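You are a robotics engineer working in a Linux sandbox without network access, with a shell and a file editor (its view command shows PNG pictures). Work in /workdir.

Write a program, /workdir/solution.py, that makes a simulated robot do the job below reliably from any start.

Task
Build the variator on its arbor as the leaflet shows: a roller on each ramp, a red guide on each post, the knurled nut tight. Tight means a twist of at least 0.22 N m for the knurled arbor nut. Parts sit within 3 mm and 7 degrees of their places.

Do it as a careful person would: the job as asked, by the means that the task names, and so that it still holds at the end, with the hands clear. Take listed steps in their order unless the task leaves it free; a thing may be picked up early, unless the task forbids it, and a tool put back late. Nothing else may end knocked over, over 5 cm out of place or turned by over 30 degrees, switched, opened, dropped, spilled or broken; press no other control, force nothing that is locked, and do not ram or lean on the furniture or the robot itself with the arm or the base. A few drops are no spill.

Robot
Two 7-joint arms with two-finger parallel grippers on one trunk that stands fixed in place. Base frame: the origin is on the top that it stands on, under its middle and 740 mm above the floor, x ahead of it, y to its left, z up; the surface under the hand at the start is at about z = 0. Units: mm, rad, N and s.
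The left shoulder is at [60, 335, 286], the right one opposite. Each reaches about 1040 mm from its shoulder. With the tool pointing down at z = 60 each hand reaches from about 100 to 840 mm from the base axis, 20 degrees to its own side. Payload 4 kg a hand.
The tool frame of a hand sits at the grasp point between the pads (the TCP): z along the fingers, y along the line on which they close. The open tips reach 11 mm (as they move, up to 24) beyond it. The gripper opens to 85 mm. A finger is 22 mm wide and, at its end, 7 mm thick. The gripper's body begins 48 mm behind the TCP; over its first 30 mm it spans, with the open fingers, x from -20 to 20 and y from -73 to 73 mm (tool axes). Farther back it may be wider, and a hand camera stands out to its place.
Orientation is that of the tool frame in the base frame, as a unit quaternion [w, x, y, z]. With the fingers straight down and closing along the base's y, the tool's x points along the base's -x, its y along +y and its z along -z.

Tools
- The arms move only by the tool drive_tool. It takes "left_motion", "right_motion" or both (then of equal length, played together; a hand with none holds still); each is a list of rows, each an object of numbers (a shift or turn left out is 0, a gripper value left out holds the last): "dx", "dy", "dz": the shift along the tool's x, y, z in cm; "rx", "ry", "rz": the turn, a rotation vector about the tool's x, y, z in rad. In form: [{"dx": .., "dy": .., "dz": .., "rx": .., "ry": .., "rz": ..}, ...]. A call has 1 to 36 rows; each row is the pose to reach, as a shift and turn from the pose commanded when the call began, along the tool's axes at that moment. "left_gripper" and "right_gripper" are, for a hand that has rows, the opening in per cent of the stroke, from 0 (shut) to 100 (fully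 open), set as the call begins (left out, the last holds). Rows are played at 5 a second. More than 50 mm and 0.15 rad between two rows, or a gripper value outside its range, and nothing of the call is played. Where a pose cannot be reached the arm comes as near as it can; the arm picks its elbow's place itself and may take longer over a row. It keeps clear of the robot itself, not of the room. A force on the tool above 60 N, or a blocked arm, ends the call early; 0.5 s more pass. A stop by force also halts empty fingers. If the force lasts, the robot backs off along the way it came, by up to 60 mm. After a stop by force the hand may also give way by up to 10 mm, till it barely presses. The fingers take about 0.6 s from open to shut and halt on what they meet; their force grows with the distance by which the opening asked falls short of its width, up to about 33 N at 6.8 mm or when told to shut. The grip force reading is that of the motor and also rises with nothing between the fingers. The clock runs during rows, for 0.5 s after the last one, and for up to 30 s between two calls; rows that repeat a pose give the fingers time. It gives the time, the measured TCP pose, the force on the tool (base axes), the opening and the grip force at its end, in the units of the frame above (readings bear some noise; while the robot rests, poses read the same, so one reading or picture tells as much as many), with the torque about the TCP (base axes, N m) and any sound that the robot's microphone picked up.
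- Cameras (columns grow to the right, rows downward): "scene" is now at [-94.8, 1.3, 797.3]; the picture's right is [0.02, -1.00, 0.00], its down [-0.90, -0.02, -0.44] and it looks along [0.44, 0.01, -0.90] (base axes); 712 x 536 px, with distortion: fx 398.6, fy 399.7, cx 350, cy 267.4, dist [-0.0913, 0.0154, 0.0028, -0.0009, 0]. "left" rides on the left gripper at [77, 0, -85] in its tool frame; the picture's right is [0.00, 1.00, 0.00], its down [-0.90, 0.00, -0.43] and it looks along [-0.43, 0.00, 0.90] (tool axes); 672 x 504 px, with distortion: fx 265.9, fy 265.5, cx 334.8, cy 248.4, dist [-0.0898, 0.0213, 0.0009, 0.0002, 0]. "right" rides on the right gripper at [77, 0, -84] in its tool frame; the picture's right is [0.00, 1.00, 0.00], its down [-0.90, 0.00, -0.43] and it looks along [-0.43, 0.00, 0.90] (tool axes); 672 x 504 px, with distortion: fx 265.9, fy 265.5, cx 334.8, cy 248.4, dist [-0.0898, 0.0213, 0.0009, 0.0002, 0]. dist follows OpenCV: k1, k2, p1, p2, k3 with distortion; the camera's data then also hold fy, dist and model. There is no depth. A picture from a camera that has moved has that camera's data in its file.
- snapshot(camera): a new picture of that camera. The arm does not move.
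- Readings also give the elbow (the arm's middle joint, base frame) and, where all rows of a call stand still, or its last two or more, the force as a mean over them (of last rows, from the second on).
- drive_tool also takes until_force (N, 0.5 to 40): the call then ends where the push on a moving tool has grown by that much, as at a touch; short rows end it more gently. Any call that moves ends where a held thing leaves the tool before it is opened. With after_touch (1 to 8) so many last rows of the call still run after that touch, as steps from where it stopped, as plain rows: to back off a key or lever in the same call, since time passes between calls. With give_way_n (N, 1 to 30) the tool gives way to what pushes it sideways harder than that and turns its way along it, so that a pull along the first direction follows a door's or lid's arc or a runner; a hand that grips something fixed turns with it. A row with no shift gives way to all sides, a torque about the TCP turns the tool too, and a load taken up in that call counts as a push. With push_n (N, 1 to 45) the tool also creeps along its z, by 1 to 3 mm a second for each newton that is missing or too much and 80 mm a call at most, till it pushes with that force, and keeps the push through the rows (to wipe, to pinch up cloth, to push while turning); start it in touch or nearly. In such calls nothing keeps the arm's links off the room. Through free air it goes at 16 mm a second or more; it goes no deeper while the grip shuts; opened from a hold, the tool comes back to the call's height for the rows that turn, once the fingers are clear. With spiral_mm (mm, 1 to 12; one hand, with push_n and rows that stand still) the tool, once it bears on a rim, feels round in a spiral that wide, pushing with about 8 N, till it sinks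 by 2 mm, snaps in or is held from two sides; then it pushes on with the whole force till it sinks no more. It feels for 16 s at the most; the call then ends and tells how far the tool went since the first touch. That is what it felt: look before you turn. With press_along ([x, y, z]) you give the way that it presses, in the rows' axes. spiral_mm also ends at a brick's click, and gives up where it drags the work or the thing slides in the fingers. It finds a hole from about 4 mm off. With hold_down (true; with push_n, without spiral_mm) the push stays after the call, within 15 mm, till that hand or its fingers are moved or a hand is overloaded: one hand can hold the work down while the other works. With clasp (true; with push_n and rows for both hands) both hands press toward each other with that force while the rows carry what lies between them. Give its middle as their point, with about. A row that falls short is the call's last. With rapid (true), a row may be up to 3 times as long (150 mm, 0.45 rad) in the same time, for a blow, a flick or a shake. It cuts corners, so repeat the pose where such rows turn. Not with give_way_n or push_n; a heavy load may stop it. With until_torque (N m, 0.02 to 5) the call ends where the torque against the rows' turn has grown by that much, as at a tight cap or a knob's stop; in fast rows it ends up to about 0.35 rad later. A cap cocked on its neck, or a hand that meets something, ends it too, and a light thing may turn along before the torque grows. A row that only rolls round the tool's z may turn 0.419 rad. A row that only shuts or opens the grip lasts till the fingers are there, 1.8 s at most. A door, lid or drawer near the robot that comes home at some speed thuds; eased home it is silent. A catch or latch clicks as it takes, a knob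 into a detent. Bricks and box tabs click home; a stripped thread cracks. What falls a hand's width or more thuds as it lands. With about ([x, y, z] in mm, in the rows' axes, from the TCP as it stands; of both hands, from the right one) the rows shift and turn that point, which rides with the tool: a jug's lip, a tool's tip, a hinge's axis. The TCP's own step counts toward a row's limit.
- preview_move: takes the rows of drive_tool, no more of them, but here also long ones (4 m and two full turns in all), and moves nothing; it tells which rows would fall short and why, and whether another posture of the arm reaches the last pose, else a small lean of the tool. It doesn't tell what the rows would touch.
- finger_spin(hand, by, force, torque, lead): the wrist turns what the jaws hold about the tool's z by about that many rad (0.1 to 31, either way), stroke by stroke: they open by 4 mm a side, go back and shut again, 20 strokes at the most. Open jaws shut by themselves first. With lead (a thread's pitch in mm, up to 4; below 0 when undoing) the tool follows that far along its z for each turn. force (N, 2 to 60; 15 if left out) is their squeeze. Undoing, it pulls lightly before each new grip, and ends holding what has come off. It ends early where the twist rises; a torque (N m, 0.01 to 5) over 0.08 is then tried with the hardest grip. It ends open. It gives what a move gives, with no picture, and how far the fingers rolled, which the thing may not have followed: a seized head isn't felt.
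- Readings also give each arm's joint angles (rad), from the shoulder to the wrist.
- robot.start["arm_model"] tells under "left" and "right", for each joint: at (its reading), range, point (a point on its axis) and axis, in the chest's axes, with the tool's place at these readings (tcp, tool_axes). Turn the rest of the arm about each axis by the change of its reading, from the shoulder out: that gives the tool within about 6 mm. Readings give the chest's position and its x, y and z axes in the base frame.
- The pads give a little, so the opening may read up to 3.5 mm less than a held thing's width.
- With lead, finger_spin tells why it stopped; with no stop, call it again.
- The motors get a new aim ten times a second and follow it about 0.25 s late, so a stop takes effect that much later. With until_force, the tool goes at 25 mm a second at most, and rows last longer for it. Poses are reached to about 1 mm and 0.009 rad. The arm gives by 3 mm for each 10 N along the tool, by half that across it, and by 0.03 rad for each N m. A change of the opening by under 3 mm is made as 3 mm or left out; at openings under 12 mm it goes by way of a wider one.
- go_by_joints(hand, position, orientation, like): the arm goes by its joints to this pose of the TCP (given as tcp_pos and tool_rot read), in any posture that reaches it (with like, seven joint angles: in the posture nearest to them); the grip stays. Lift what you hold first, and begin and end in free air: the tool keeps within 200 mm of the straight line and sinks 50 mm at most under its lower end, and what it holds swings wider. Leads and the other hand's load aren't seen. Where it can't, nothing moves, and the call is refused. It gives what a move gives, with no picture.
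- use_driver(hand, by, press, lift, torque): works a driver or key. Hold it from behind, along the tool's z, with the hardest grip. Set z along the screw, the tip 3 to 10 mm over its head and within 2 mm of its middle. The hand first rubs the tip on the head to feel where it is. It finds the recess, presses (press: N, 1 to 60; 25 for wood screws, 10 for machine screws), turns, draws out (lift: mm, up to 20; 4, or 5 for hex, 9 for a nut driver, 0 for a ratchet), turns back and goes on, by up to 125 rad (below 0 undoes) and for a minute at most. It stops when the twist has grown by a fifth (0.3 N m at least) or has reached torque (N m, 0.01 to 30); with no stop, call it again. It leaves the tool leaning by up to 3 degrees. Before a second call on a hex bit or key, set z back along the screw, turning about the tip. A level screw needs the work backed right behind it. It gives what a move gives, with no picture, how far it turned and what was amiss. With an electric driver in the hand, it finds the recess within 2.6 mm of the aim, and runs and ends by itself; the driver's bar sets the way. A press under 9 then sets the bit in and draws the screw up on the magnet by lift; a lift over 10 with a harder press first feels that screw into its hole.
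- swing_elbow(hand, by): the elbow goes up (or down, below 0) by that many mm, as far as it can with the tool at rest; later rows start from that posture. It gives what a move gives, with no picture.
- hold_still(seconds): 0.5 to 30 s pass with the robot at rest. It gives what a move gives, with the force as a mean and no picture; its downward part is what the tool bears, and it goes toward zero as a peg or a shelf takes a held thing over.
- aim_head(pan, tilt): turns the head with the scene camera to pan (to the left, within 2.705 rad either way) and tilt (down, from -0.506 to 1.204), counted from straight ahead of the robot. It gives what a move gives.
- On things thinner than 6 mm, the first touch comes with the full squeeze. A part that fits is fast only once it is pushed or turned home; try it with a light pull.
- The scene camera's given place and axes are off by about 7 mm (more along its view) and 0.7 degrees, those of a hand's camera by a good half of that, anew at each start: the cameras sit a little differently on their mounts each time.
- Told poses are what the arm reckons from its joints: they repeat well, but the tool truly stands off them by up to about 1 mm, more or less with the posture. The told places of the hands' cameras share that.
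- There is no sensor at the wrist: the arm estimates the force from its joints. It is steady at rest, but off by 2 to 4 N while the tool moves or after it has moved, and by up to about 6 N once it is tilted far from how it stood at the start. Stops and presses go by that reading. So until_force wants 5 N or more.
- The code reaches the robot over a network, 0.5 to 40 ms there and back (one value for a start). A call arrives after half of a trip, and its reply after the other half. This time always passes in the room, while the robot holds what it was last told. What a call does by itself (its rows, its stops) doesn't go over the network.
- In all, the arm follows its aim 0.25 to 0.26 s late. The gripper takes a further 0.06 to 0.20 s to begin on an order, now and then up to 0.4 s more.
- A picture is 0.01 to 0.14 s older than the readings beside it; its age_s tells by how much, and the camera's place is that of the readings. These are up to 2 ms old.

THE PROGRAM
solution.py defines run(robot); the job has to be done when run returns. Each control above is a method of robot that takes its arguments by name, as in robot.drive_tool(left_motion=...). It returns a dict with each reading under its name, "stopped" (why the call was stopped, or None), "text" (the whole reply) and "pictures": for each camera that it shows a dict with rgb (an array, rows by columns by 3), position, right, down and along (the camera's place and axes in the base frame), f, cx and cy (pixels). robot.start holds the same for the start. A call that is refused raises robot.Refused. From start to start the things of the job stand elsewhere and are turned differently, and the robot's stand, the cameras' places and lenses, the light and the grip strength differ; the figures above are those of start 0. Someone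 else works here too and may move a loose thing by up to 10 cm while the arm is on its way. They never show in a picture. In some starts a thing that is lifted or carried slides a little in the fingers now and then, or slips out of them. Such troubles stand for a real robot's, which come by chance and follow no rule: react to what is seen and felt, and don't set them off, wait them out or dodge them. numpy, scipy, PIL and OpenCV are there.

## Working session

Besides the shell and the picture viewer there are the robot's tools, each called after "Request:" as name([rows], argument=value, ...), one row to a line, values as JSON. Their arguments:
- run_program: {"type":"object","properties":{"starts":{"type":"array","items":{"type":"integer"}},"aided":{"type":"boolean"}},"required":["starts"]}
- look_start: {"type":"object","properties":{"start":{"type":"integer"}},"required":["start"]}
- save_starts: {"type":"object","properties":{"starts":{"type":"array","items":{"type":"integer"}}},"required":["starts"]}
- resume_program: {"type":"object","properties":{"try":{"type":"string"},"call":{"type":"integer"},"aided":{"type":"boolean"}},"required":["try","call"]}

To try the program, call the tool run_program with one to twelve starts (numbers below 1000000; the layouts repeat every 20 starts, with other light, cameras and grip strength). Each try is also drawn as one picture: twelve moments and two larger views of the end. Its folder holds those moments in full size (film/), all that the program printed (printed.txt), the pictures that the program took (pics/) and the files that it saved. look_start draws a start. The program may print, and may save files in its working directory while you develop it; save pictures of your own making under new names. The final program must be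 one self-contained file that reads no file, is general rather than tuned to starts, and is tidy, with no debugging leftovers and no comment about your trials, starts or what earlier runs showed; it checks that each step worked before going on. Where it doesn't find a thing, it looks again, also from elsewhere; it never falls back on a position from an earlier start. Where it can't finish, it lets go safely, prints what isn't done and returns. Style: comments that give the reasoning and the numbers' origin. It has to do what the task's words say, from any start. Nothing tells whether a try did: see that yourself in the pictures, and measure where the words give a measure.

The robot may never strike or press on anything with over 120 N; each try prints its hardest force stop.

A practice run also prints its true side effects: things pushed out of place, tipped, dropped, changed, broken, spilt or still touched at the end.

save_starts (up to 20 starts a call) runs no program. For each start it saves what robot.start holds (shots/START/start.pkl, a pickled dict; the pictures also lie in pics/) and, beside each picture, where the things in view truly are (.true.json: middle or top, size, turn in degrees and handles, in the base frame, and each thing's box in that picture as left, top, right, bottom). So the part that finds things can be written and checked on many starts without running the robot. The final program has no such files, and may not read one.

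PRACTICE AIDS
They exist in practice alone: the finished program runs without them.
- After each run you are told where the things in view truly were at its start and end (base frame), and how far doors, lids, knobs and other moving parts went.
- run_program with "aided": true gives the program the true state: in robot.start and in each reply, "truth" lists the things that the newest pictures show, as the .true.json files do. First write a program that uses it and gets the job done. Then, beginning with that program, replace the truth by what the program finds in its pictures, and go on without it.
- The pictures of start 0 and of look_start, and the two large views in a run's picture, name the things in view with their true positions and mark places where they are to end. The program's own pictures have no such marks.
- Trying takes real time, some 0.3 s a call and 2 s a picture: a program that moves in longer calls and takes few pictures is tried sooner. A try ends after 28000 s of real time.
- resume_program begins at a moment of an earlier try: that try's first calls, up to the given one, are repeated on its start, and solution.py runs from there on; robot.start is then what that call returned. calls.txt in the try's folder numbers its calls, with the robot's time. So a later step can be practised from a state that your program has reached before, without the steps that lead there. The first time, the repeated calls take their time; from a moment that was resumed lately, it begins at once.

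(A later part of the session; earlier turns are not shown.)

```bash
cd /workdir; cat src/80_job.py
```

```text
# ---------------------------------------------------------------- the job

# Outward and sideways offsets of the aim, for further tries at a seat with half a millimetre of play.
NUDGES = [(0, 0), (0, 0), (0, 0.7), (0, -0.7), (0.8, 0), (-0.8, 0), (0.8, 1.2), (0.8, -1.2)]

PITCH = 1.25        # of the arbor's thread
TIGHT = 0.22        # N m, as the task asks; the nut is drawn up to twice that if the grip allows
DOUBT = 0.06        # N m by which the arm's reading of a twist scatters
HEAD_AIMS = [(0.0, 1.1), (0.3, 1.0), (-0.3, 1.0), (0.0, 0.8)]      # pan and tilt; the first shows the whole table


class Job:
    def __init__(self, robot):
        self.robot, self.bench = robot, Bench(robot)
        self.finder = Finder(self.bench)
        self.spots = []         # bare places to set parts down
        self.ruler = None       # the board's pose as the head's camera shows it

    def head_view(self):
        return View(self.robot.snapshot(camera="scene")["pictures"]["scene"])

    def get_bearings(self):
        """Find the arbor and the leaflet, measure the cameras' mounts and look for all parts."""
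        bench = self.bench
        for arm in bench.arms:
            bench.park(arm)
        for pan, tilt in HEAD_AIMS:
            self.robot.aim_head(pan=pan, tilt=tilt)
            view = self.head_view()
            arbor = find_arbor(view)
            if arbor is not None:
                break
        else:
            raise Miss("the arbor was not found")
        # That camera's told pose is rough, so the board's outline serves as its ruler.
        self.ruler = fit(BOARD, arbor, [view], (3, 3, 15, 0.01, 0.01, 0.02), 6)
        leaflet = find_leaflet(view, self.ruler)
        bench.arbor, bench.board, bench.leaflet = arbor, arbor, arbor @ leaflet
        views = []
        for arm in bench.arms[::-1]:
            calibrate(bench, arm)
            bench.board, bench.leaflet = bench.arbor, bench.arbor @ leaflet
            _log(arm.name, 'fix', arm.fix[:3, 3], rotvec(arm.fix) * 100, 'arbor', bench.arbor[:3, 3], heading(bench.arbor[:3, 0]) * 100, 'leaflet', bench.leaflet[:3, 3], heading(bench.leaflet[:3, 0]) * 100)  #DEV
            views += self.finder.overview(arm)
        self.finder.take_stock(views)
        self.spots = self.finder.survey.bare_spots
        return True

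    def follow_board(self):
        """The board stands loose on the table. If it has been shifted, all that is on it has gone along."""
        bench, view = self.bench, self.head_view()
        # An arm may hide much of the outline, so only a good match elsewhere counts.
        if match(BOARD, self.ruler, [view]) > 0.4:
            return
        change = find_board(view, self.ruler)
        if match(BOARD, self.ruler @ change, [view]) < 0.55:
            return
        print("The board has been shifted.")
        moved = bench.board @ change @ inverse(bench.board)
        for part in bench.parts:
            if part.pose is not None and bench.floor(part.pose[None, :3, 3])[0] > 0:
                part.pose = moved @ part.pose
        self.ruler, bench.board, bench.arbor = self.ruler @ change, moved @ bench.board, moved @ bench.arbor
        self.spots = [apply(moved, spot) if spot[2] else spot for spot in self.spots
                      if spot[2] or bench.room(spot[None], [(BOARD, bench.board)]) >= 30]

    def free_spots(self, part):
        """The bare places that no other part has come near since."""
        need, others = max(30, part.kind.radius + 10), self.bench.solids(part)
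        return [spot for spot in self.spots if self.bench.room(spot + grid([0], [0], [10, 60]), others, need) >= need]

    def plan(self, part, holder=None):
        return Plan(self.bench, part, self.free_spots(part), holder)

    # -- one move of a part

    def grasp(self, part, arm, grip, span):
        """Bring open fingers down round a part and shut them."""
        bench, kind = self.bench, part.kind
        tool = part.pose @ grip
        above = pose(32 * way_out(tool))
        bench.travel(arm, above @ tool, span + PICK_PLAY)
        if not arm.allowed([blend(above @ tool, tool, share) for share in (0.5, 1)]):
            arm.barred.append(tool)
            raise Miss(f"the {arm.name} arm cannot get down to the {kind.name} that way")
        # The last look before the grip is taken in the same posture, so the arm's own errors drop out.
        view, others = arm.look(), bench.solids(part)
        T = fit(kind.shape, part.pose, [view], (1, 1, 0, 0, 0, 0.04), 4, others)
        score = match(kind.shape, T, [view], others)
        _log('  hover', T[:3, 3] - part.pose[:3, 3], 'score %.2f' % score)  #DEV
        if score < 0.7 * SEEN:
            bench.snags.append(tool)
            raise Miss(f"the {kind.name} is no longer seen where it was")
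        part.pose, tool = T, T @ grip
        arm.move(blend(tool, above @ tool, 0.75), pace=0.2)
        # Far out, the arm may stay short without any touch; a second approach takes that out.
        for _ in range(2):
            touched = arm.feel(tool, way_out(tool), 10, 4)
            short = (arm.tcp[:3, 3] - tool[:3, 3]) @ way_out(tool) > 1.5
            if touched or not short:
                break
        if short:
            bench.snags.append(tool)
            raise Miss(f"the fingers met something beside the {kind.name}")
        # The pads will centre the part and square it up; along them it stays as it stands.
        arm.jaws(0)
        off = inverse(tool) @ arm.tcp
        _log('  grip', arm.tcp[:3, 3] - tool[:3, 3], 'width', arm.width, span, arm.force)  #DEV
        arm.grip, arm.span = grip @ shift(off[0, 3], 0, off[2, 3]), span
        if not arm.holding():
            bench.snags.append(tool)
            raise Miss(f"the jaws shut to {arm.width:.0f} mm on the {kind.name}")

    def lift(self, arm):
        """Raise the load clear of its neighbours and, if it is on the shaft, of that."""
        T, height = arm.aim @ inverse(arm.grip), 30
        if apart(T, self.bench.arbor) < 12:
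            height = max(height, SHAFT_TOP + 6 - apply(T, arm.load.kind.cloud)[:, 2].min())
        arm.move(shift(z=height) @ arm.aim, pace=0.15)

    def release(self, arm, play, height=30):
        arm.load = None
        arm.jaws(arm.span + play)
        arm.move(pose(height * way_out(arm.aim)) @ arm.aim, pace=0.2)

    def check_load(self, arm, view):
        """Look how the part sits in the fingers, where it may have slid."""
        kind = arm.load.kind
        arm.check_grip()
        held, axes, has_slid = arm.tcp @ inverse(arm.grip), arm.tcp[:3, :3], False
        T = fit(kind.shape, held, [view], (0.4, 0.25, 0.25, 0.004, 0.01, 0.01), 3, axes=axes)
        score = match(kind.shape, T, [view])
        # Between the pads it can slide in their plane and turn about the line of the grip.
        pads = arm.tcp @ shift(z=fingertip(arm.span) - 3)
        poses = [pads @ spin(y=turn) @ inverse(pads) @ held for turn in steps(0.6, 0.06)]
        for _, S in search(kind.shape, poses, grid(steps(1.5, 0.75), [0], steps(9, 0.75)) @ axes.T, [view], 0.8)[:3]:
            S = fit(kind.shape, S, [view], (0.5, 0.25, 1.5, 0.004, 0.06, 0.01), 2, axes=axes)
            slid = match(kind.shape, S, [view])
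            # A shift along the line of sight hardly shows, and a small part can be fitted wrongly that way.
            shown = view.project(apply(nearest_twin(kind, T, S), kind.cloud)) - view.project(apply(T, kind.cloud))
            if np.linalg.norm(shown, axis=1).mean() < 2.5:
                continue
            if slid > score:  #DEV
                _log('     alt %.2f' % slid, (inverse(arm.tcp) @ S - inverse(arm.grip))[:3, 3], axes.T @ rotvec(S @ inverse(held)) * 100)  #DEV
            # One view of so few edges allows chance matches of up to 0.35.
            if slid > max(1.2 * score + 0.05, 0.42):
                T, score, has_slid = S, (slid - 0.05) / 1.2, True
        _log('  load %.2f' % score, (inverse(arm.tcp) @ T - inverse(arm.grip))[:3, 3], axes.T @ rotvec(T @ inverse(held)) * 100, 'w', arm.width)  #DEV
        _held(arm)  #DEV
        arm.grip, arm.load.pose = inverse(T) @ arm.tcp, T
        if has_slid:
            raise Miss(f"the {kind.name} has slid in the fingers")

    def check_arbor(self, arm, view):
        """Measure the arbor, and the pulley and the plate on it, from where the arm now stands."""
        bench = self.bench
        shape, known = (PULLEY.shape, bench.of(PULLEY)[0].pose) if arm.load.kind is ROLLER else (ARBOR, bench.arbor)
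        moved = seen_beside(bench, shape, known, view)
        _log('  stack', moved[:3, 3])  #DEV
        arbor, others = moved @ bench.arbor, [thing for thing in bench.solids() if thing[0] not in (ARBOR, CLEATS)]
        if in_plain_view(ARBOR, arbor, [view], others) and match(ARBOR, arbor, [view], others) < 1.3 * SEEN:
            raise Miss("the arbor is not where it was")
        bench.arbor = arbor
        for part in bench.parts:
            if part.fitted:
                part.pose = moved @ part.pose
        track_stack(bench, [view])

    def aim_at(self, arm, plan):
        """Look at the load and its goal, and give the tool's pose for letting go."""
        def seat():
            return min(free_seats(self.bench, part.kind), key=lambda S: apart(S, plan.goal))

        part, view = arm.load, arm.look()
        self.check_load(arm, view)
        if plan.seating:
            before = seat()
            self.check_arbor(arm, view)
            plan.goal = seat() @ inverse(before) @ plan.goal
        return shift(z=plan.rise) @ nearest_twin(part.kind, part.pose, plan.goal) @ arm.grip

    def lower(self, arm, tool, catch):
        """Go down to a pose; the load may meet something from catch above it. Tell how far it stays short."""
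        height = arm.aim[2, 3] - tool[2, 3]
        arm.move(shift(z=max(height - 2, catch + 3)) @ tool, pace=0.2)
        if height > catch + 7:
            arm.feel(shift(z=catch + 3) @ tool, UP, 12, 4)
        _log('  pause', arm.tcp[:3, 3] - tool[:3, 3])  #DEV
        # A millimetre more than needed makes sure that the part bears, or that its bevel guides it in.
        touched = arm.feel(shift(z=-1.2) @ tool, UP, 12, np.clip(catch / 4, 2, 4))
        _log('  down', touched, arm.tcp[:3, 3] - tool[:3, 3], arm.force)  #DEV
        return arm.tcp[2, 3] - tool[2, 3]

    def insert(self, arm, plan, tool):
        """Bring the load down into its seat."""
        kind = arm.load.kind
        if kind in STACK:
            # The shaft stands firm, so a part that catches on it can feel its way round.
            if self.lower(arm, tool, plan.catch) < 3:
                return
            for _ in range(3):
                arm.look()  #DEV
                arm.read(self.robot.drive_tool(**arm.rows([arm.aim]), push_n=10, spiral_mm=3,
                                               press_along=(-arm.aim[2, :3]).tolist()))
                _log('  spiral', arm.tcp[:3, 3] - tool[:3, 3], arm.force)  #DEV
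                # No step on the shaft is so near to a seat: the rest is what it has slid down in the fingers.
                if arm.tcp[2, 3] - tool[2, 3] < 6:
                    return
        else:
            # The pulley would only be dragged round by that, so the part is lifted and aimed anew.
            shorts = []
            for outward, sideways in NUDGES:
                radial = spin(z=heading((plan.goal - self.bench.arbor)[:3, 3]))
                nudge = pose(apply(radial, (outward, sideways, 0)))
                shorts.append(self.lower(arm, nudge @ tool, plan.catch))
                # A roller dips only 2 to 3 mm between its walls before it is let go, hardly more than its height
                # is in doubt. So it has to pass the aim or an earlier try, until both sides have been tried.
                sure = kind is not ROLLER or shorts[-1] < max(-0.2, max(shorts) - 1.5) or len(shorts) > 4
                if sure and shorts[-1] < min(3, 0.35 * plan.catch):
                    return
                arm.look()  #DEV
                arm.move(shift(z=plan.catch + 10) @ tool, pace=0.2)
                tool = self.aim_at(arm, plan)
        raise Miss(f"the {kind.name} did not go into its seat")

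    def put(self, arm, plan):
        part = arm.load
        foot = apply(plan.goal, part.kind.cloud)[:, 2].min()
        height = SHAFT_TOP + 12 - foot if plan.seating else 25
        self.bench.travel(arm, shift(z=height) @ plan.goal @ arm.grip)
        tool = self.aim_at(arm, plan)
        _log('  put', 'seat' if plan.seating else 'stage', (tool @ inverse(arm.grip))[:3, 3], 'rise', plan.rise, 'lean %.2f' % slant(-tool[:3, 2]))  #DEV
        if not plan.seating:
            # It may have slid by some millimetres unseen; a peg would hold it up by more.
            if self.lower(arm, shift(z=0.9) @ tool, 2) > 5:
                self.spots = [spot for spot in self.spots if apart(pose(spot), plan.goal) > 20]
                raise Miss(f"something is in the way where the {part.kind.name} was to be set down")
            part.staged += 1
        elif part.kind is NUT:
            # The nut comes to rest on the thread about 8 mm above its seat.
            arm.move(shift(z=arm.aim[2, 3] - tool[2, 3] - 3) @ tool, pace=0.2)
            arm.feel(tool, UP, 6, 1.5)
            _log('  nut down', arm.tcp[:3, 3] - tool[:3, 3], arm.force)  #DEV
            return self.run_down(arm, part)
        else:
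            self.insert(arm, plan, tool)
        arm.look()  #DEV
        part.pose = shift(z=-plan.rise) @ tool @ inverse(arm.grip)
        self.release(arm, plan.play, max(height, 25))

    # -- the nut

    def run_down(self, arm, nut):
        """Spin the nut down its thread and tighten it. Whether it is home then is seen afterwards."""
        arm.load = None
        # The hand follows the thread's lead, also if the nut does not, so it stops just under the seat.
        while (arm.tcp @ inverse(arm.grip))[2, 3] > STACK[NUT] - 1.5:
            height = arm.tcp[2, 3]
            reply = arm.read(self.robot.finger_spin(hand=arm.name, by=12.5, lead=PITCH, torque=TIGHT))
            _log('  spin', (arm.tcp @ inverse(arm.grip))[:3, 3], arm.force, arm.width, {k: v for k, v in reply.items() if k in ('stopped', 'fingers rolled', 'strokes')})  #DEV
            if reply["stopped"] or arm.tcp[2, 3] > height - 0.5:
                break
        nut.pose = self.bench.arbor @ shift(z=max(STACK[NUT], (arm.tcp @ inverse(arm.grip))[2, 3]))
        nut.tight = self.tighten(arm) > TIGHT + DOUBT
        self.release(arm, 10)

    def tighten(self, arm):
        """Turn the nut on in small steps with the hardest grip, and give the twist that it has borne.

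        A stroke back can drag the nut loose by some degrees, so the last turn is made here, one way only."""
        def turn():
            if arm.drive([arm.aim @ spin(z=0.03)] * 3, free=False) or differ(arm.tcp, start)[0] > 4:
                raise Miss("the hand strayed from the nut")
            _nut(arm)  #DEV
            return -arm.moment @ arm.tcp[:3, 2]

        start, roll = arm.aim, arm.posture[5]
        arm.follow(lambda share: start @ spin(z=-share * roll))     # back to the middle of the wrist's range
        idle = np.mean([turn() for _ in range(4)])      # what the arm reads with open jaws
        arm.jaws(0)
        twists, borne = [0.0], 0.0
        # The pads bite and slip by turns, every 30 degrees of the knurl; 40 steps give them two bites.
        while len(twists) <= 40 and borne < 2 * TIGHT:
            twists.append(turn() - idle)
            borne = max(borne, np.mean(twists[-2:]))
        _log('  twist %.2f' % borne, 'idle %.2f' % idle, np.array(twists))  #DEV
        return borne

    def work_nut(self, nut):
        """The nut is on the shaft but not home and tight: turn it on, or back it off to start it anew."""
        arm, *hold = reach_for(self.bench, nut, [hold for hold in NUT.holds if on_axis(hold[0])], 0.2, PICK_PLAY)
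        self.grasp(nut, arm, *hold)
        if not nut.tight:
            return self.run_down(arm, nut)
        nut.tight = False
        # Each call raises it by two turns, as far as the thread's start, 8 mm above the seat.
        for _ in range(int(np.ceil((STACK[NUT] + 7.5 - nut.pose[2, 3]) / (2 * PITCH)))):
            arm.read(self.robot.finger_spin(hand=arm.name, by=-4 * PI, lead=-PITCH, force=60))
        nut.pose = self.bench.arbor @ shift(z=STACK[NUT] + 8)
        self.release(arm, 10)

    # -- putting things right

    def shove(self, part):
        """Where the fingers have no room round a part, push it aside a little."""
        arm, grip, _ = reach_for(self.bench, part, shoves(self.bench, part), 0.6, 0)
        tool = part.pose @ grip
        way = unit((part.pose[:3, 3] - apply(tool, (0, 0, fingertip(0)))) * (1, 1, 0))
        part.shoved.append(way)
        self.bench.travel(arm, shift(z=25) @ tool, 0)
        arm.move(shift(z=10) @ tool, pace=0.2)
        if not arm.feel(tool, UP, 8, 2):
            arm.feel(pose(SHOVE * way) @ tool, -way, 8, 1.5)
        _log('  shove', way, arm.tcp[:3, 3] - tool[:3, 3], arm.force)  #DEV
        arm.move(shift(z=30) @ arm.aim, pace=0.2)

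    def draw_out(self, roller):
        """Stand a wedged roller on the wall beside its pocket, where there is room for the fingers.

        A push would only turn the pulley. Under a light press that binds on its boss, and shut fingers can
        draw the roller's top toward its low end. At 23 mm from the axis they pass between hub and posts."""
        bench, pulley = self.bench, self.bench.of(PULLEY)[0]
        radial = pose(pulley.pose[:3, 3] * (1, 1, 0), (0, 0, heading((roller.pose - pulley.pose)[:3, 3])))
        side = -1 if roller.pose[:3, 2] @ radial[:3, 1] > 0 else 1
        above = radial @ shift(23, -4 * side, apply(roller.pose, ROLLER.cloud)[:, 2].max() + fingertip(0) + 3)
        holds = [(inverse(roller.pose) @ above @ spin(z=roll) @ OUTWARD, 0, 0) for roll in (PI / 2, -PI / 2)]
        arm, grip, _ = reach_for(bench, roller, holds, 0.1, 0)
        bench.travel(arm, shift(z=30) @ roller.pose @ grip, 0)
        arm.feel(shift(z=-6) @ roller.pose @ grip, UP, 6, 2)
        # The wall's middle is 30 degrees away, and the more the roller leans, the more way it takes to right it.
        rest = PI / 6 + 0.35 * slant(roller.pose[:3, 2])
        on_wall = inverse(pulley.pose) @ radial @ spin(z=side * PI / 6) @ shift(26, 0, CATCH[ROLLER] + 7)
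        for _ in range(8):
            # The pulley may still turn along, so it is watched, in steps small enough to follow it.
            before, turn = inverse(pulley.pose) @ arm.tcp, side * min(0.2, rest)
            poses = [radial @ spin(z=turn * k / 6) @ inverse(radial) @ arm.aim for k in range(1, 7)]
            arm.read(self.robot.drive_tool(**arm.rows(poses), push_n=7))
            track_stack(bench, [arm.look()])
            rest -= side * rotvec(inverse(pulley.pose) @ arm.tcp @ inverse(before))[2]
            _log('  draw', side, 'rest %.2f' % rest, apply(inverse(radial) @ arm.tcp, (0, 0, fingertip(0))), arm.force, _truth(ROLLER, roller.pose))  #DEV
            if rest < 0.03:
                break
        roller.pose = pulley.pose @ on_wall
        arm.move(shift(z=35) @ arm.aim, pace=0.2)

    def turn_over(self, arm):
        """Stand the overturned plate on its edge at a bare spot and lay it down hub up, as one turns a page."""
        path, lying = page_turn(self.bench, arm, self.free_spots(arm.load))
        self.bench.travel(arm, shift(z=30) @ path(0))
        arm.feel(shift(z=-1) @ path(0), UP, 8, 3)
        arm.follow(path, pace=0.15)
        _log('  turned over', lying[:3, 3], arm.force)  #DEV
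        arm.load.pose = lying
        self.release(arm, PICK_PLAY)

    def set_down(self):
        """Put what a hand holds on a bare spot, with the fingers straight down, however it sits in them."""
        bench, arm = self.bench, self.bench.active
        if not (arm and arm.load):
            return True
        part, tools = arm.load, [arm.facing(spot) for spot in self.free_spots(arm.load)]
        points = np.vstack([apply(inverse(arm.grip), part.kind.cloud), hand_points(round(arm.span))])
        tools = [T @ shift(z=-points[:, 2].max()) for T in tools]
        tools = [T for T in tools if arm.strain(T[None])[0] < 2 and bench.freedom(arm, shift(z=20) @ T, arm.span) > 18]
        if not tools:
            raise Miss(f"no place was found for the {part.kind.name}")
        tool = min(tools, key=lambda T: apart(T, arm.aim))
        self.spots = [spot for spot in self.spots if apart(pose(spot), tool) > 1]       # another one next time
        bench.travel(arm, shift(z=25) @ tool)
        arm.feel(shift(z=-2) @ tool, UP, 8, 3)
        part.pose = arm.tcp @ inverse(arm.grip)
        self.release(arm, PICK_PLAY)
        return True

    def square_up(self):
        """The guides lock the plate to the pulley, so both can be turned to the leaflet's bearing by the hub."""
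        bench, plate = self.bench, self.bench.of(PLATE)[0]
        turn = wrap(heading(bench.arbor[:3, 0]) - heading(plate.pose[:3, 0]), 2 * PI / 3)
        if abs(turn) < 0.06:        # half of the 7 degrees allowed
            return True
        _log('  square up %.1f' % np.degrees(turn))  #DEV
        arm, *hold = reach_for(bench, plate, PLATE.holds, 0.3, PICK_PLAY)
        self.grasp(plate, arm, *hold)
        moved = bench.arbor @ spin(z=turn) @ inverse(bench.arbor)
        arm.move(moved @ arm.aim, pace=0.2)
        for part in bench.parts:
            if part.fitted:
                part.pose = moved @ part.pose
        self.release(arm, PICK_PLAY)
        views = self.finder.close_ups(apply(plate.pose, PLATE.middle), plate)
        track_stack(bench, views)
        self.finder.recheck(views)
        return False

    def recover(self):
        """After a miss: note a lost part, loosen empty jaws, and draw the hand up out of the work."""
        bench, arm = self.bench, self.bench.active
        if arm is None:
            return
        if arm.load and not arm.holding():
            part, arm.load = arm.load, None
            under = (arm.tcp @ inverse(arm.grip))[:3, 3]
            part.pose = part.kind.lying(part.kind.rests[0], [*under[:2], bench.floor(under[None])[0]])
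        with suppress(Miss, self.robot.Refused):
            if not arm.load:
                arm.jaws(arm.width + 3)
            if bench.freedom(arm, arm.aim, arm.width) < 12:
                arm.move(pose(40 * way_out(arm.aim)) @ arm.aim, pace=0.2)

    # -- the whole

    def note_if_seated(self, part):
        """Mark a part as fitted if it was seen well within the 3 mm and 7 degrees of a free seat."""
        kind = part.kind
        for seat in free_seats(self.bench, kind):
            seat = nearest_twin(kind, part.pose, seat @ shift(-1.3 * (kind is ROLLER)))
            way, angle = differ(part.pose, seat)
            if way < 10:  #DEV
                _log('  seat off', part.pose[:3, 3] - seat[:3, 3], 'angle %.1f' % np.degrees(angle))  #DEV
            if way < 2.3 and angle < 0.1 and (part.tight or kind is not NUT):
                turn = heading((part.pose @ inverse(seat))[:3, 0]) * (kind in (PULLEY, PLATE))
                part.pose, part.fitted = seat @ spin(z=turn), True
        return part.fitted

    def advance(self, part):
        """Look where a part is, and take it one move nearer to its seat."""
        bench, plan = self.bench, None
        if bench.active and bench.active.flipped:
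            bench.park(bench.active)
        self.follow_board()
        if not (bench.active and bench.active.load):
            self.finder.locate(part)
            _found(part)  #DEV
            if not part.overturned and self.note_if_seated(part):
                return
            if part.kind is NUT and apart(part.pose, bench.arbor) < 4 and slant(part.pose[:3, 2]) < 0.2:
                return self.work_nut(part)
            try:
                if part.overturned:
                    arm, *hold = reach_for(bench, part, BY_CORNERS, STEEPEST, PICK_PLAY)
                else:
                    plan = self.plan(part)
                    arm, *hold = plan.arm, plan.grip, plan.span
                    _log('  plan', plan.arm.name, 'cost %.1f' % plan.cost, 'span', plan.span, 'seat' if plan.seating else 'stage', 'rise', plan.rise, 'lean %.2f' % slant(-(part.pose @ plan.grip)[:3, 2]), inverse(plan.grip)[:3, 3])  #DEV
            except Stuck as stuck:
                print(f"{stuck}; pushing it aside")
                return self.draw_out(part) if wedged(bench, part) else self.shove(part)
            self.grasp(part, arm, *hold)
            arm.load = part
            self.lift(arm)
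            _held(arm)  #DEV
        arm = bench.active
        try:
            if part.overturned:
                return self.turn_over(arm)
            # A seat is so narrow that the hold counts as it really turned out.
            self.put(arm, plan if plan and not plan.seating else self.plan(part, arm))
        except Stuck as stuck:
            print(f"{stuck}; setting it down")
            self.set_down()

    def persist(self, step, tries):
        """Repeat a step until it tells that it is done."""
        for _ in range(tries):
            try:
                if step():
                    return True
            except (Miss, self.robot.Refused) as miss:
                print(miss)
                self.recover()
        return False

    def fit_part(self, part):
        for arm in self.bench.arms:
            arm.barred.clear()
        for _ in range(2):
            # Turning a guide over takes up to three moves; the rest is for slips and misses.
            if self.persist(lambda: self.advance(part) or part.fitted, 10):
                return True
            if self.persist(self.set_down, 2):
                part.pose = None        # what was taken for it may be something else, so the search begins anew
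        return False

    def build(self):
        """Fit the parts in the leaflet's order. One that is later missed in its seat comes up again."""
        bench = self.bench
        for _ in range(2 * len(bench.parts)):
            _checkpoint(self)  #DEV
            part = next((part for part in bench.parts if not part.fitted), None)
            if part is None:
                return
            if part.kind is WASHER:
                self.persist(self.square_up, 3)
            if not self.fit_part(part):
                return

    def clear_hands(self):
        if self.bench.active:
            self.bench.park(self.bench.active)
        return True


def run(robot):
    job = Job(robot)
    if job.persist(job.get_bearings, 3):
        job.build()
    job.persist(job.set_down, 4)
    job.persist(job.clear_hands, 3)
    undone = [part.kind.name for part in job.bench.parts if not part.fitted]
    print("Not fitted: " + ", ".join(undone) if undone else "The variator is built and its nut is tight.")
```

```bash
cd /workdir; cat src/70_planning.py; cat src/25_kinds.py
```

```text
# ---------------------------------------------------------------- planning

# What a part can catch on as it comes down: the pocket's walls, the post, or else the shaft's top.
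CATCH = {ROLLER: STACK[PULLEY] + 19.1, GUIDE: STACK[PULLEY] + 41}
STEEPEST = 1.06     # lean of the tool, 60 degrees: beyond it the finger links meet the table
PICK_PLAY = 7       # the jaws open this much wider than a part to come down round it
SHOVE = 14          # the fingers' way when they push a part: about its own width
GRAZE = 0.7         # the tips may bear on the floor by this much; the arm gives 0.3 mm for each N


class Stuck(Miss):
    """No hold and goal go together: the fingers lack room, or the part sits badly in them."""


def nearest_twin(kind, T, seat):
    """Of all the turns in which a part fills the seat alike, the one nearest to the pose T."""
    if kind.round:
        axis = seat[:3, 2] * (1 if seat[:3, 2] @ T[:3, 2] >= 0 else -1)
        turn = unit(np.cross(T[:3, 2], axis)) * np.arccos(min(1.0, T[:3, 2] @ axis))
        return pose(seat[:3, 3], pose(turn=turn)[:3, :3] @ T[:3, :3])
    return min(seat @ kind.twins, key=lambda S: differ(S, T)[1])


def seats(bench, kind):
    """The places where parts of this kind belong."""
    pulley, plate = bench.of(PULLEY)[0].pose, bench.of(PLATE)[0].pose
    if kind is ROLLER:
        # It comes to rest at the foot of its ramp, 25 mm from the axis; the fingers need 1.5 mm more.
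        return [pulley @ pocket @ shift(26.5, 0, 20.3) @ spin(x=PI / 2) for pocket in SIXTHS]
    if kind is GUIDE:
        # Its slot has to take the post and its foot the plate's notch, so it goes midway between them.
        midway = blend(pulley @ shift(z=33), nearest_twin(PLATE, pulley, plate), 0.5)
        return [midway @ post @ shift(38.4, 0, 3.5) for post in THIRDS]
    turn = heading((pulley if kind is PLATE else bench.arbor)[:3, 0])
    return [pose(bench.arbor[:3, 3] + STACK[kind] * UP, (0, 0, turn))]


def free_seats(bench, kind):
    taken = [part.pose for part in bench.of(kind) if part.fitted]
    return [seat for seat in seats(bench, kind) if all(apart(seat, T) > 8 for T in taken)]


def wedged(bench, part):
    """Whether a part is a roller that lies in the mouth of a pocket, over 18 degrees askew."""
    return part.kind is ROLLER and any(differ(part.pose, seat)[0] < 8 and abs(part.pose[:3, 2] @ seat[:3, 2]) < 0.95
                                       for seat in seats(bench, ROLLER))


def on_axis(grip):
    """Whether a hold has the part's middle on the tool's axis, as it must be for the wrist to spin it."""
    return np.hypot(*inverse(grip)[:2, 3]) < 1.5


def way_out(tool):
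    """The most upward way along which open pads slide off a part."""
    return unit(UP - tool[:3, 1] * tool[2, 1])


class Station:
    """Where a part is gripped or let go: for each hold, the costs of the part's likeliest poses there.

    Reach and lean are rated for all at once; the slow test for clearance is made only of the favourites."""

    CHOICE = 60         # poses that are kept for each hold

    def __init__(self, bench, arm, part, holds, usable, poses, costs, lean, play, drop=0.0):
        self.bench, self.arm, self.part, self.holds, self.poses = bench, arm, part, holds, np.array(poses)
        self.play, self.drop = play, drop       # how much wider the jaws open; how high it may be let go
        self.usual = 0.6 + 0.2 * drop           # stands for the cost of clearance until that is tested
        self.rises = {}
        self.places = np.zeros((len(holds), self.CHOICE), int)
        self.costs = np.full(self.places.shape, np.inf)
        floors, ups = bench.floor(self.poses[:, :3, 3]), self.poses[:, 2, :3]
        for hold in np.flatnonzero(usable):
            grip, width, _ = holds[hold]
            leans, slopes = slant(-(ups @ grip[:3, :3])), np.abs(ups @ grip[:3, 1])
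            places = np.flatnonzero((leans <= lean) & (slopes < 0.5))
            lowest = (ups[places] @ apply(grip, hand_corners(width)).T).min(1) + self.poses[places, 2, 3]
            places = places[lowest + drop + GRAZE > floors[places]]
            if len(places):
                rated = (costs + 2 * leans + 2.5 * leans ** 4 + 3 * slopes)[places]
                rated += arm.strain(self.poses[places] @ grip)
                best = np.argsort(rated)[:self.CHOICE]
                self.places[hold, :len(best)], self.costs[hold, :len(best)] = places[best], rated[best] + self.usual
        self.least = self.costs.min(1)

    def clearance(self, T, grip, width):
        """The cost of bringing the hand here: infinite if it would touch anything."""
        bench, tool = self.bench, T @ grip
        others, shut = bench.solids(self.part), apply(tool, hand_points(round(width)))
        barred = sum(np.less(differ(tool, S), (70, 0.4)).all() for S in self.arm.barred)
        if (barred > 1 or bench.room(shut, bench.floors, 1) < -GRAZE or bench.room(shut, others, 1) < 0.4
                or bench.room(apply(tool, WRIST_POINTS), others, 13) < 13):
            return np.inf
        opened = apply(tool, hand_points(round(width + self.play)))
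        swept = np.vstack([opened + rise * way_out(tool) for rise in (0, 8, 22)])
        # Beside the board the fingers have to pass its edge, which is known to a millimetre or so.
        low = swept[swept[:, 2] < BOARD_TOP - 1]
        room = min(bench.room(swept, others, 6), bench.room(low, bench.floors[1:2], 7) - 1)
        if room < 0.4 or bench.room(swept, [(self.part.kind.shape, T)], 1) < 0.4:
            return np.inf
        # The robot stops an arm some 15 to 30 mm short of its own body.
        aloof = bench.room(apply(tool, hand_points(85)), bench.body, 32)
        snags = sum(apart(tool, snag) < 12 and abs(tool[:3, 1] @ snag[:3, 1]) > 0.9 for snag in bench.snags)
        return 0.15 * (6 - room) + 0.3 * (32 - aloof) + 3 * snags + 8 * barred

    def settle(self, hold):
        """Test the favourite for a hold. Gives (the part's pose, its rise) if that was tested before."""
        which = hold, self.costs[hold].argmin()
        T, (grip, width, _) = self.poses[self.places[which]], self.holds[hold]
        if which in self.rises:
            return T, self.rises[which]
        best = np.inf, 0.0
        for rise in np.arange(self.drop, -0.1, -0.75):
            cost = self.clearance(shift(z=rise) @ T, grip, width) + 0.25 * rise
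            if cost >= best[0]:
                break
            best = cost, rise
        self.costs[which] += best[0] - self.usual
        self.rises[which], self.least[hold] = best[1], self.costs[hold].min()
        return None


def cheapest(choices):
    """The best of (arm, costs of the holds, stations): (cost, arm, hold, stations, their results), or None."""
    while True:
        totals = [costs + sum(station.least for station in stations) for _, costs, stations in choices]
        best = int(np.argmin([total.min() for total in totals]))
        hold, (arm, _, stations) = int(totals[best].argmin()), choices[best]
        if totals[best][hold] == np.inf:
            return None
        results = []
        for station in stations:
            results.append(station.settle(hold))
            if results[-1] is None:
                break
        else:
            return totals[best][hold], arm, hold, stations, results


def reach_for(bench, part, holds, lean, play):
    """The best way to get at a part that stays where it is: (arm, grip, width)."""
    costs, everyone = np.array([cost for _, _, cost in holds]), np.ones(len(holds), bool)
    poses = part.pose @ (part.kind.twins if play else np.eye(4)[None])
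    best = cheapest([(arm, costs, [Station(bench, arm, part, holds, everyone, poses,
                                           bench.reluctance(arm, part), lean, play)]) for arm in bench.arms])
    if best is None:
        raise Stuck(f"no way was found to get at the {part.kind.name}")
    _, arm, hold, _, [(T, _)] = best
    return arm, inverse(part.pose) @ T @ holds[hold][0], holds[hold][1]


def shoves(bench, part):
    """Holds with shut jaws beside a part's top, from where they can push it toward more room."""
    cloud, others, holds = apply(part.pose, part.kind.cloud), bench.solids(part), []
    for turn in yaws(8):
        way = turn[:3, 0]
        cost = sum(10 - bench.room(cloud + 2 * UP + share * SHOVE * way, bench.floors[1:] + others, 10)
                   for share in (0.5, 1)) / 5 + sum(4 * (way @ tried > 0.9) for tried in part.shoved)
        for roll, lean, depth in product(yaws(4), (0, -0.5, 0.5), (7, 3.5, 2)):
            tips = np.r_[part.pose[:2, 3], cloud[:, 2].max() - depth + 11 * np.sin(abs(lean))]
            tool = pose(tips) @ turn @ roll @ spin(y=lean) @ OUTWARD @ shift(z=-fingertip(0))
            while fingers(0).gap(apply(inverse(tool), cloud)).min() < 2.5:
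                tool = pose(-1.5 * way) @ tool
            if bench.room(apply(pose(SHOVE * way) @ tool, hand_points(0)), others, 1) > 0:
                holds.append((inverse(part.pose) @ tool, 0, cost + 3 / depth))
    if not holds:
        raise Miss(f"the {part.kind.name} cannot be pushed anywhere")
    return holds


def page_turn(bench, arm, spots):
    """The tool's path that lays down a plate held by its corners, and the plate's pose after it.

    The plate starts standing on its far edge, turns between the pads, and is let go 20 degrees short of flat."""
    def path(lying, share):
        corners = lying @ shift(-45.2) @ spin(z=PI) @ spin(y=-1.2 * share) @ shift(z=45.2 + PIVOT[0, 3])
        return corners @ spin(y=1.6 * share - PI / 2) @ inverse(pivot) @ arm.grip

    pivot, others = min(PLATE.twins @ PIVOT, key=lambda T: apart(T, arm.grip)), bench.solids(arm.load)
    places = [pose(spot) @ yaw @ shift(15) for spot, yaw in product(spots, yaws(16))]
    ends = [np.array([shift(z=30) @ path(T, 0), path(T, 1), shift(z=30) @ path(T, 1)]) for T in places]
    costs = [arm.strain(tools).max() + apart(T, arm.aim) / 350 for T, tools in zip(places, ends)]
    for best in np.argsort(costs)[:np.isfinite(costs).sum()]:
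        points = np.vstack([apply(T, hand_points(85)) for T in ends[best]] + [apply(places[best], PLATE.cloud + 9 * UP)])
        if bench.room(points, bench.floors) > 6 and bench.room(points, others) > 25:
            return partial(path, places[best]), places[best]
    raise Stuck("no place was found to turn the ramp plate over")


def ease_of_regrip(bench, kind, turn, spot):
    """The cost of taking a part up again that is set down so, with the arm that suits it."""
    lean = slant(turn[:3, 2]) / 2 * (kind is not ROLLER)
    if not 0.3 < lean < 1.25:       # upright, or upside down and so two moves from it
        return min(arm.strain(arm.facing(spot + 30 * UP)[None])[0] for arm in bench.arms)
    # To be stood up it is gripped from half way toward its top, with the camera on the low side.
    tool = pose(spot + 12 * UP, (0, 0, heading(turn[:3, 2]))) @ spin(y=lean) @ OUTWARD @ shift(z=-24)
    cost = min(arm.strain(tool[None])[0] for arm in bench.arms)
    clear = cost < np.inf and bench.room(apply(tool, hand_points(24)), bench.floors + bench.solids(), 4) > 3
    return cost if clear else np.inf


def goals(bench, part, spots):
    """Where a part may be put, the best sorts first: (least cost, poses, their costs, lean, play, drop)."""
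    kind = part.kind
    # The nut is spun by the wrist, so the tool has to stand along the shaft. Between the posts and the
    # other rollers there is room only for upright fingers that open by a millimetre each.
    lean, play = {ROLLER: (0.12, 2), NUT: (0.12, 8)}.get(kind, (0.55, 6))
    shifts = (0, -1, 1) if kind is ROLLER else (0,)         # a roller finds the foot of its ramp by itself
    poses = [seat @ shift(x) @ kind.twins for seat in free_seats(bench, kind) for x in shifts]
    yield 0.0, np.vstack(poses), 0.0, lean, play, kind.drop

    def like(turn):
        if kind.round:
            return abs(abs(part.pose[2, 2]) - abs(turn[2, 2])) < 0.1
        return part.pose[2, :3] @ turn[2, :3] > 0.95

    ready = kind.rests[0]
    again = 3 * like(ready) + 20 * (like(ready) and part.staged > 0)
    # Let go at a tilt of 15 degrees, well short of toppling, a part rocks back onto its foot.
    tipped = [spin(y=a) for a in (0.26, -0.26)] + [spin(x=a) for a in (0.26, -0.26)] * (not kind.round)
    sorts = [(2.0 + again, [ready]), (6.0 + again, [T @ ready for T in tipped] * (not like(ready))),
             (14.0, [turn for turn in kind.rests[1:] if not like(turn)] * (not like(ready) and not kind.round)),
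             (26.0, [turn for turn in kind.rests[1:] if like(turn)])]
    for least, rests in sorted(sorts, key=lambda sort: sort[0]):
        poses, costs = [], []
        for rest, yaw in product(rests, yaws(16)):
            lying = kind.lying(yaw @ rest, (0, 0, 0)) @ (kind.twins if kind is ROLLER else kind.twins[::24])
            for spot in spots:
                way = apart(part.pose, pose(spot)) + apart(pose(spot), bench.arbor)
                cost = ease_of_regrip(bench, kind, yaw @ rest, spot) + way / 700
                if cost < 4:
                    poses.extend(pose(spot) @ lying)
                    costs.extend([least + cost] * len(lying))
        if poses:
            yield least, poses, np.array(costs), STEEPEST, PICK_PLAY, 0.75


class Plan:
    """How a part is moved once: to its seat, or to a bare spot where it can be gripped better."""

    def __init__(self, bench, part, spots, holder=None):
        """With a holder, that arm has the part already and only its goal is chosen."""
        kind = part.kind
        holds = [(holder.grip, holder.span, 0.0)] if holder else kind.holds
        costs, everyone = np.array([cost for _, _, cost in holds]), np.ones(len(holds), bool)
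        picks = {holder: []} if holder else {
            arm: [Station(bench, arm, part, holds, everyone, part.pose @ kind.twins,
                          bench.reluctance(arm, part), STEEPEST, PICK_PLAY)] for arm in bench.arms}
        best, choices = None, []
        for least, *goal in goals(bench, part, spots):
            if best and best[0] < least + 2:
                break
            for arm, pick in picks.items():
                usable = np.isfinite(pick[0].least) if pick else everyone
                if kind is NUT and least == 0:
                    usable = usable & [on_axis(grip) for grip, _, _ in holds]
                choices.append((arm, costs, pick + [Station(bench, arm, part, holds, usable, *goal)]))
            best = cheapest(choices)
            if best and best[0] < 4:
                break
        if best is None:
            raise Stuck(f"no way was found to move the {kind.name}")
        _, self.arm, hold, stations, results = best
        self.cost = best[0]  #DEV
        grip, self.span, _ = holds[hold]
        self.grip = grip if holder else inverse(part.pose) @ results[0][0] @ grip
        goal, self.rise = results[-1]
        self.goal = goal @ grip @ inverse(self.grip)
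        self.play = stations[-1].play
        self.seating = apart(self.goal, bench.arbor) < 50
        self.catch = CATCH.get(kind, SHAFT_TOP) - apply(self.goal, kind.cloud)[:, 2].min() - self.rise


# ---------------------------------------------------------------- kinds of parts

OUTWARD = spin(x=PI)        # a tool with its fingers down and its camera toward x
UPRIGHT, ON_EDGE = np.eye(4), spin(y=PI / 2)


def yaws(count, period=2 * PI):
    return [spin(z=period * k / count) for k in range(count)]


def tilts(*rings):
    """Turns that tip z by each (angle, number of directions)."""
    return [T @ spin(y=angle) for angle, count in rings for T in yaws(count)]


def grips(width, height, frames, lean, depths, offsets=(0,)):
    """Ways to hold a part: (tool pose in its axes, width, cost).

    The pads close along a frame's y on a point of the part's axis at this height. The tool leans
    about y by up to lean, the tips pass the point by a depth, and the pads may sit to one side."""
    return [(shift(z=height) @ frame @ spin(y=tip) @ OUTWARD @ shift(offset, 0, depth - fingertip(width)),
             width, 0.5 * depths.index(depth) + 0.08 * abs(offset) + 0.2 * abs(wrap(tip, PI / 2)))
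            for frame, tip, depth, offset in product(frames, steps(lean, PI / 12), depths, offsets)]


class Kind:
    """What is common to all parts of one sort."""

    def __init__(self, name, shape, holds, rests=(UPRIGHT,), askew=(), twins=(), colour=None, count=1, drop=0.0,
                 plain=False):
        self.name, self.shape, self.colour, self.count = name, shape, colour, count
        self.holds = holds
        self.plain = plain      # a flat ring: it matches well where it is, and fairly on any other rim
        self.drop = drop        # how far above its seat it may be let go, where the fingers reach no lower
        self.rests = rests      # the ways it lies on a level top; the first is the way it is fitted
        self.round = not shape.boxes
        # Turns of a part that leans on something, and turns that leave it looking the same.
        self.askew = askew or tilts((0.35, 6), (0.7, 12), (1.1, 16), (PI / 2, 24))
        self.twins = np.array(twins or [flip @ T for flip in (UPRIGHT, spin(y=PI)) for T in yaws(24)])
        self.cloud = shape.bulk(4.0)
        self.radius = np.hypot(*self.cloud[:, :2].T).max()
        self.middle = np.mean(shape.bounds, axis=0) * UP

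    def lying(self, turn, point):
        """Its pose when it is turned so and rests on a level top at point."""
        return pose(point) @ shift(z=-apply(turn, self.cloud)[:, 2].min()) @ turn

    def turns(self, thorough):
        """Turns to try on pictures; they lie 15 degrees apart about the vertical."""
        if self.round:
            return [UPRIGHT] + self.askew if thorough else [UPRIGHT] + tilts((PI / 2, 24))[:12] * (len(self.rests) > 1)
        about = yaws(24 // len(self.twins), 2 * PI / len(self.twins))
        return [T @ rest for rest in self.rests for T in about] + self.askew * thorough

    def tidy(self, T):
        """The same pose of a round part, written with its z upward and its y level."""
        if not self.round:
            return T
        axis = T[:3, 2] * (1 if T[2, 2] >= 0 else -1)
        return pose(T[:3, 3]) @ spin(z=heading(axis)) @ spin(y=slant(axis))


ACROSS, BY_ENDS, BY_HUB = [UPRIGHT], [spin(x=PI / 2)], yaws(8, 2 * PI / 3)
SIDES, CORNERS = (0, -4, 4), (0, -4, 4, -8, 8)
LEANING_DISC = [lean @ T for lean in tilts((0.2, 6), (0.45, 10), (0.75, 16)) for T in yaws(10, 2 * PI / 3)]

SPACER = Kind("spacer", ring(7.8, 18, 5), grips(36, 0, ACROSS, 0.8, (4.5, 2.5, 1.5, 0), CORNERS),
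              colour="yellow", drop=6, plain=True)
BOSS = Kind("drive boss", ring(8, 12, 33, 0.8),
            grips(24, 3, ACROSS, PI / 2, (5, 2.5), CORNERS) + grips(33, 0, BY_ENDS, 0, (6, 3), SIDES),
            rests=(UPRIGHT, ON_EDGE))
PULLEY = Kind("pulley", pulley_shape(), grips(31, 24, BY_HUB, 0.5, (3.6, 1.0, -1.2)),
              askew=LEANING_DISC, twins=yaws(3))
# In the pulley the fingers have to stay above the hub, so a roller is taken by the top of its ends.
# The shallowest holds are for one that has fallen into the pulley the wrong way.
ROLLER = Kind("roller", ring(3, 9, 14),
              grips(14, 0, BY_ENDS, 0, (-3.5, 2, -5.5), CORNERS)
              + grips(18, 0, ACROSS, PI / 2, (4, 1.5, -1, -3.2), CORNERS),
              rests=(ON_EDGE, UPRIGHT), colour="yellow", count=6, drop=6)
PLATE = Kind("ramp plate", plate_shape(), grips(26, 9, BY_HUB, 0.3, (3.2, 0.4)),
             askew=LEANING_DISC, twins=yaws(3))
# Upside down, the plate is wider than the jaws open, but for the corners between two notches: they lie
# 72 mm apart and 28 mm from its middle. The tool leans outward, so that it can turn the plate on edge.
PIVOT = shift(28.1, 0, 1.7)
BY_CORNERS = grips(72, 0, [PIVOT @ spin(y=0.6) @ shift(-2) @ T for T in yaws(2)], 0, (4.5, 3))
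# A guide may lie on any of its six faces; on its side it may also tip onto its foot by 24 degrees.
GUIDE = Kind("guide", guide_shape(),
             grips(18, 4.25, yaws(2), PI, (3.2, 1), CORNERS)
             + grips(12, 0, [spin(z=PI / 2), spin(z=-PI / 2)], PI, (4, 1.5), CORNERS)
             + grips(17, 0, [spin(x=PI / 2), spin(x=-PI / 2)], PI, (4, 1.5), CORNERS),
             rests=(UPRIGHT, spin(y=PI / 2), spin(y=-PI / 2), spin(x=PI / 2), spin(x=-PI / 2),
                    spin(x=1.15), spin(x=-1.15), spin(x=PI)),
             askew=[lean @ T for T in yaws(15)
                    for lean in tilts((0.4, 7), (0.8, 12), (1.2, 15), (1.6, 16), (2.0, 15), (2.4, 11), (2.8, 6))],
             twins=yaws(1), colour="red", count=3, drop=1.5)
# The pads splay at their very ends and may squeeze a thin part out, so the washer is taken deep.
WASHER = Kind("washer", ring(6.6, 15, 3), grips(30, 0, ACROSS, 0.8, (6, 4, 2, 1, 0), CORNERS), drop=4, plain=True)
NUT = Kind("nut", ring(6.8, 17, 15, 1.7), grips(34, 0, ACROSS, PI / 2, (5.5, 2.5, 0), CORNERS),
           rests=(UPRIGHT, ON_EDGE))
ORDER = [SPACER, BOSS, PULLEY, ROLLER, PLATE, GUIDE, WASHER, NUT]       # as the leaflet lists them

SHOULDER, SHAFT_TOP = 98.5, 114.0       # where the shaft narrows to its thread, and where that ends
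# Heights on the arbor: its collar ends at 52 mm, and each part adds its own thickness.
STACK = {SPACER: 54.5, BOSS: 73.5, PULLEY: 57.0, PLATE: 90.0, WASHER: 103.5, NUT: 112.5}
```

```bash
cd /workdir; head -60 runs/054_start210/log.txt | cut -c1-220; ls runs/054_start210/pics | head -40; ls runs/054_start210/film
```

```text
[10 689s]   turn 0.6
[10 689s]   pulley [0.61 0.25 0.  ] -1.5 -> -1.4 deg true-est [-0.22  0.76  1.  ] tilt 0 yaw -91.0
[19 703s]   turn 0.0
[19 703s]   pulley [-0.2   0.15  0.  ] -1.4 -> -1.5 deg true-est [-0.03  0.61  1.  ] tilt 0 yaw -91.0
[19 703s] PRINT The ramp plate is not where it was; looking round there.
[46 796s]   hub 0.47 hole 0.10
[46 796s] FOUND ramp plate [371.85  17.92  52.21] tilt 64 yaw -4.4 m 0.51 true-est [-0.68  1.3   0.22] tilt 64 yaw -132.0
[46 796s]   plan right cost 5.2 span 26 seat rise 0.0 lean 0.86 [-2.33 -0.   33.  ]
[52 808s]   hover [-1.27  1.93  0.  ] score 0.67
[55 812s]   grip [ 1.63 -3.87  3.23] width 0.0 26 [  3.5 -10.3   9. ]
[55 812s] PRINT the jaws shut to 0 mm on the ramp plate
[67 824s]   hub 0.54 hole 0.05
[67 824s] FOUND ramp plate [377.95  22.1   53.7 ] tilt 66 yaw -5.5 m 0.56 true-est [ 0.1   0.17 -0.12] tilt 65 yaw -139.0
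[67 824s]   plan right cost 7.9 span 26 seat rise 0.0 lean 0.89 [-2.33  0.   33.  ]
[71 831s]   hover [-0.13 -0.54  0.  ] score 0.68
[74 835s]   grip [ 2.55 -3.01  2.73] width 0.0 26 [ 1.2 -6.8  6.4]
[74 835s] PRINT the jaws shut to 0 mm on the ramp plate
[86 846s]   hub 0.51 hole 0.07
[86 846s] FOUND ramp plate [378.9   22.13  53.66] tilt 66 yaw -4.6 m 0.56 true-est [ 0.07  0.12 -0.09] tilt 65 yaw -137.0
[86 846s]   plan right cost 9.4 span 26 seat rise 0.0 lean 0.91 [-2.33 -0.   33.  ]
[90 852s]   hover [-0.57  0.09  0.  ] score 0.68
[93 857s]   grip [ 2.86 -3.17  2.26] width 0.0 26 [ 2.6 -8.4  7.4]
[93 857s] PRINT the jaws shut to 0 mm on the ramp plate
[105 867s]   hub 0.51 hole -0.03
[105 867s] FOUND ramp plate [379.47  23.35  55.13] tilt 67 yaw -3.2 m 0.47 true-est [-0.39 -0.03 -1.44] tilt 67 yaw -136.0
[105 867s]   plan right cost 6.6 span 26 seat rise 0.0 lean 0.95 [-2.33 -0.   33.  ]
[109 875s]   hover [-0.75 -2.05  0.  ] score 0.45
[112 879s]   grip [ 1.19 -1.42  1.59] width 0.0 26 [ 1.9 -2.9  3.2]
[112 879s] PRINT the jaws shut to 0 mm on the ramp plate
[114 881s]    stop: drive_tool stopped in row 4 (right hand): the held thing left the tool; the commanded pose is now the measured one
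[124 890s]   hub 0.49 hole 0.03
[124 890s] FOUND ramp plate [378.9   23.45  53.44] tilt 67 yaw -3.4 m 0.57 true-est [ 0.19 -0.13  0.25] tilt 67 yaw -137.0
[124 890s]   plan left cost 11.3 span 26 seat rise 0.0 lean 0.94 [-2.33 -0.   33.  ]
[132 908s]   hover [ 0.51 -1.56  0.  ] score 0.51
[135 912s]   grip [-0.17 -3.46  1.65] width 0.0 26 [-1.1 -3.4  2.8]
[135 912s] PRINT the jaws shut to 0 mm on the ramp plate
[136 914s]    stop: drive_tool stopped in row 1 (left hand): the held thing left the tool; the commanded pose is now the measured one
[147 921s]   hub 0.57 hole 0.07
[147 921s] FOUND ramp plate [379.32  22.48  53.  ] tilt 67 yaw -3.0 m 0.60 true-est [-0.22  0.85  0.7 ] tilt 67 yaw -136.0
[147 921s]   plan left cost 12.2 span 26 seat rise 0.0 lean 0.91 [-2.33 -0.   33.  ]
[151 926s]   hover [-0.27  0.19  0.  ] score 0.56
[154 930s]   grip [ 0.31 -3.42  3.7 ] width 0.0 26 [-1.3 -6.   6.1]
[154 930s] PRINT the jaws shut to 0 mm on the ramp plate
[155 932s]    stop: drive_tool stopped in row 1 (left hand): the held thing left the tool; the commanded pose is now the measured one
[166 939s]   hub 0.59 hole 0.04
[166 939s] FOUND ramp plate [378.98  22.42  53.18] tilt 67 yaw -2.7 m 0.59 true-est [0.1  0.92 0.54] tilt 67 yaw -136.0
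[166 939s]   plan left cost 13.9 span 26 seat rise 0.0 lean 0.95 [-2.33  0.   33.  ]
[170 944s]   hover [ 0.08 -0.61  0.  ] score 0.52
[173 948s]   grip [-0.27 -3.03  3.4 ] width 0.0 26 [-2.1 -1.8  4.9]
[173 948s] PRINT the jaws shut to 0 mm on the ramp plate
[175 952s] Traceback (most recent call last):
  File "solution.py", line 2335, in run
    try: _run(robot)
         ~~~~^^^^^^^
  File "solution.py", line 2259, in run
    job.build()
    ~~~~~~~~~^^
  File "solution.py", line 2371, in _build
    try: return _log('RESULT',self.fit_part(part),'drops left',_left)
                              ~~~~~~~~~~~~~^^^^^^
631_scene.json
631_scene.png
634_left.json
634_left.png
637_left.json
637_left.png
640_left.json
640_left.png
643_left.json
643_left.png
646_left.json
646_left.png
649_left.json
649_left.png
653_left.json
653_left.png
656_left.json
656_left.png
659_left.json
659_left.png
662_left.json
662_left.png
666_left.json
666_left.png
669_left.json
669_left.png
672_left.json
672_left.png
675_left.json
675_left.png
678_left.json
678_left.png
685_right.json
685_right.png
691_scene.json
691_scene.png
694_right.json
694_right.png
697_right.json
697_right.png
00_682s.png
01_684s.png
02_721s.png
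03_759s.png
04_803s.png
05_816s.png
06_839s.png
07_860s.png
08_881s.png
09_916s.png
10_934s.png
11_952s.png
```

```bash
cd /workdir; sed -n '/^68[3-9]/,/^692/p' runs/054_start210/calls.txt | cut -c1-260 | head -20; python - <<'E'
import cv2, numpy as np
a=cv2.imread('runs/054_start210/pics/685_right.png'); b=cv2.imread('runs/054_start210/pics/694_right.png'); c=cv2.imread('runs/054_start210/pics/697_right.png'); d=cv2.imread('runs/054_start210/pics/691_scene.png')
d=cv2.resize(d[200:400,220:487],(672,504))
cv2.imwrite('pics/a.png',np.vstack([np.hstack([a,b]),np.hstack([c,d])]))
E
```

```text
683 864.1 s snapshot
684 864.2 s preview_move
685 865.5 s drive_tool
686 865.5 s snapshot
687 865.6 s preview_move
688 867.2 s drive_tool
689 867.2 s snapshot
690 870.0 s preview_move
691 874.6 s drive_tool
692 874.6 s preview_move
```

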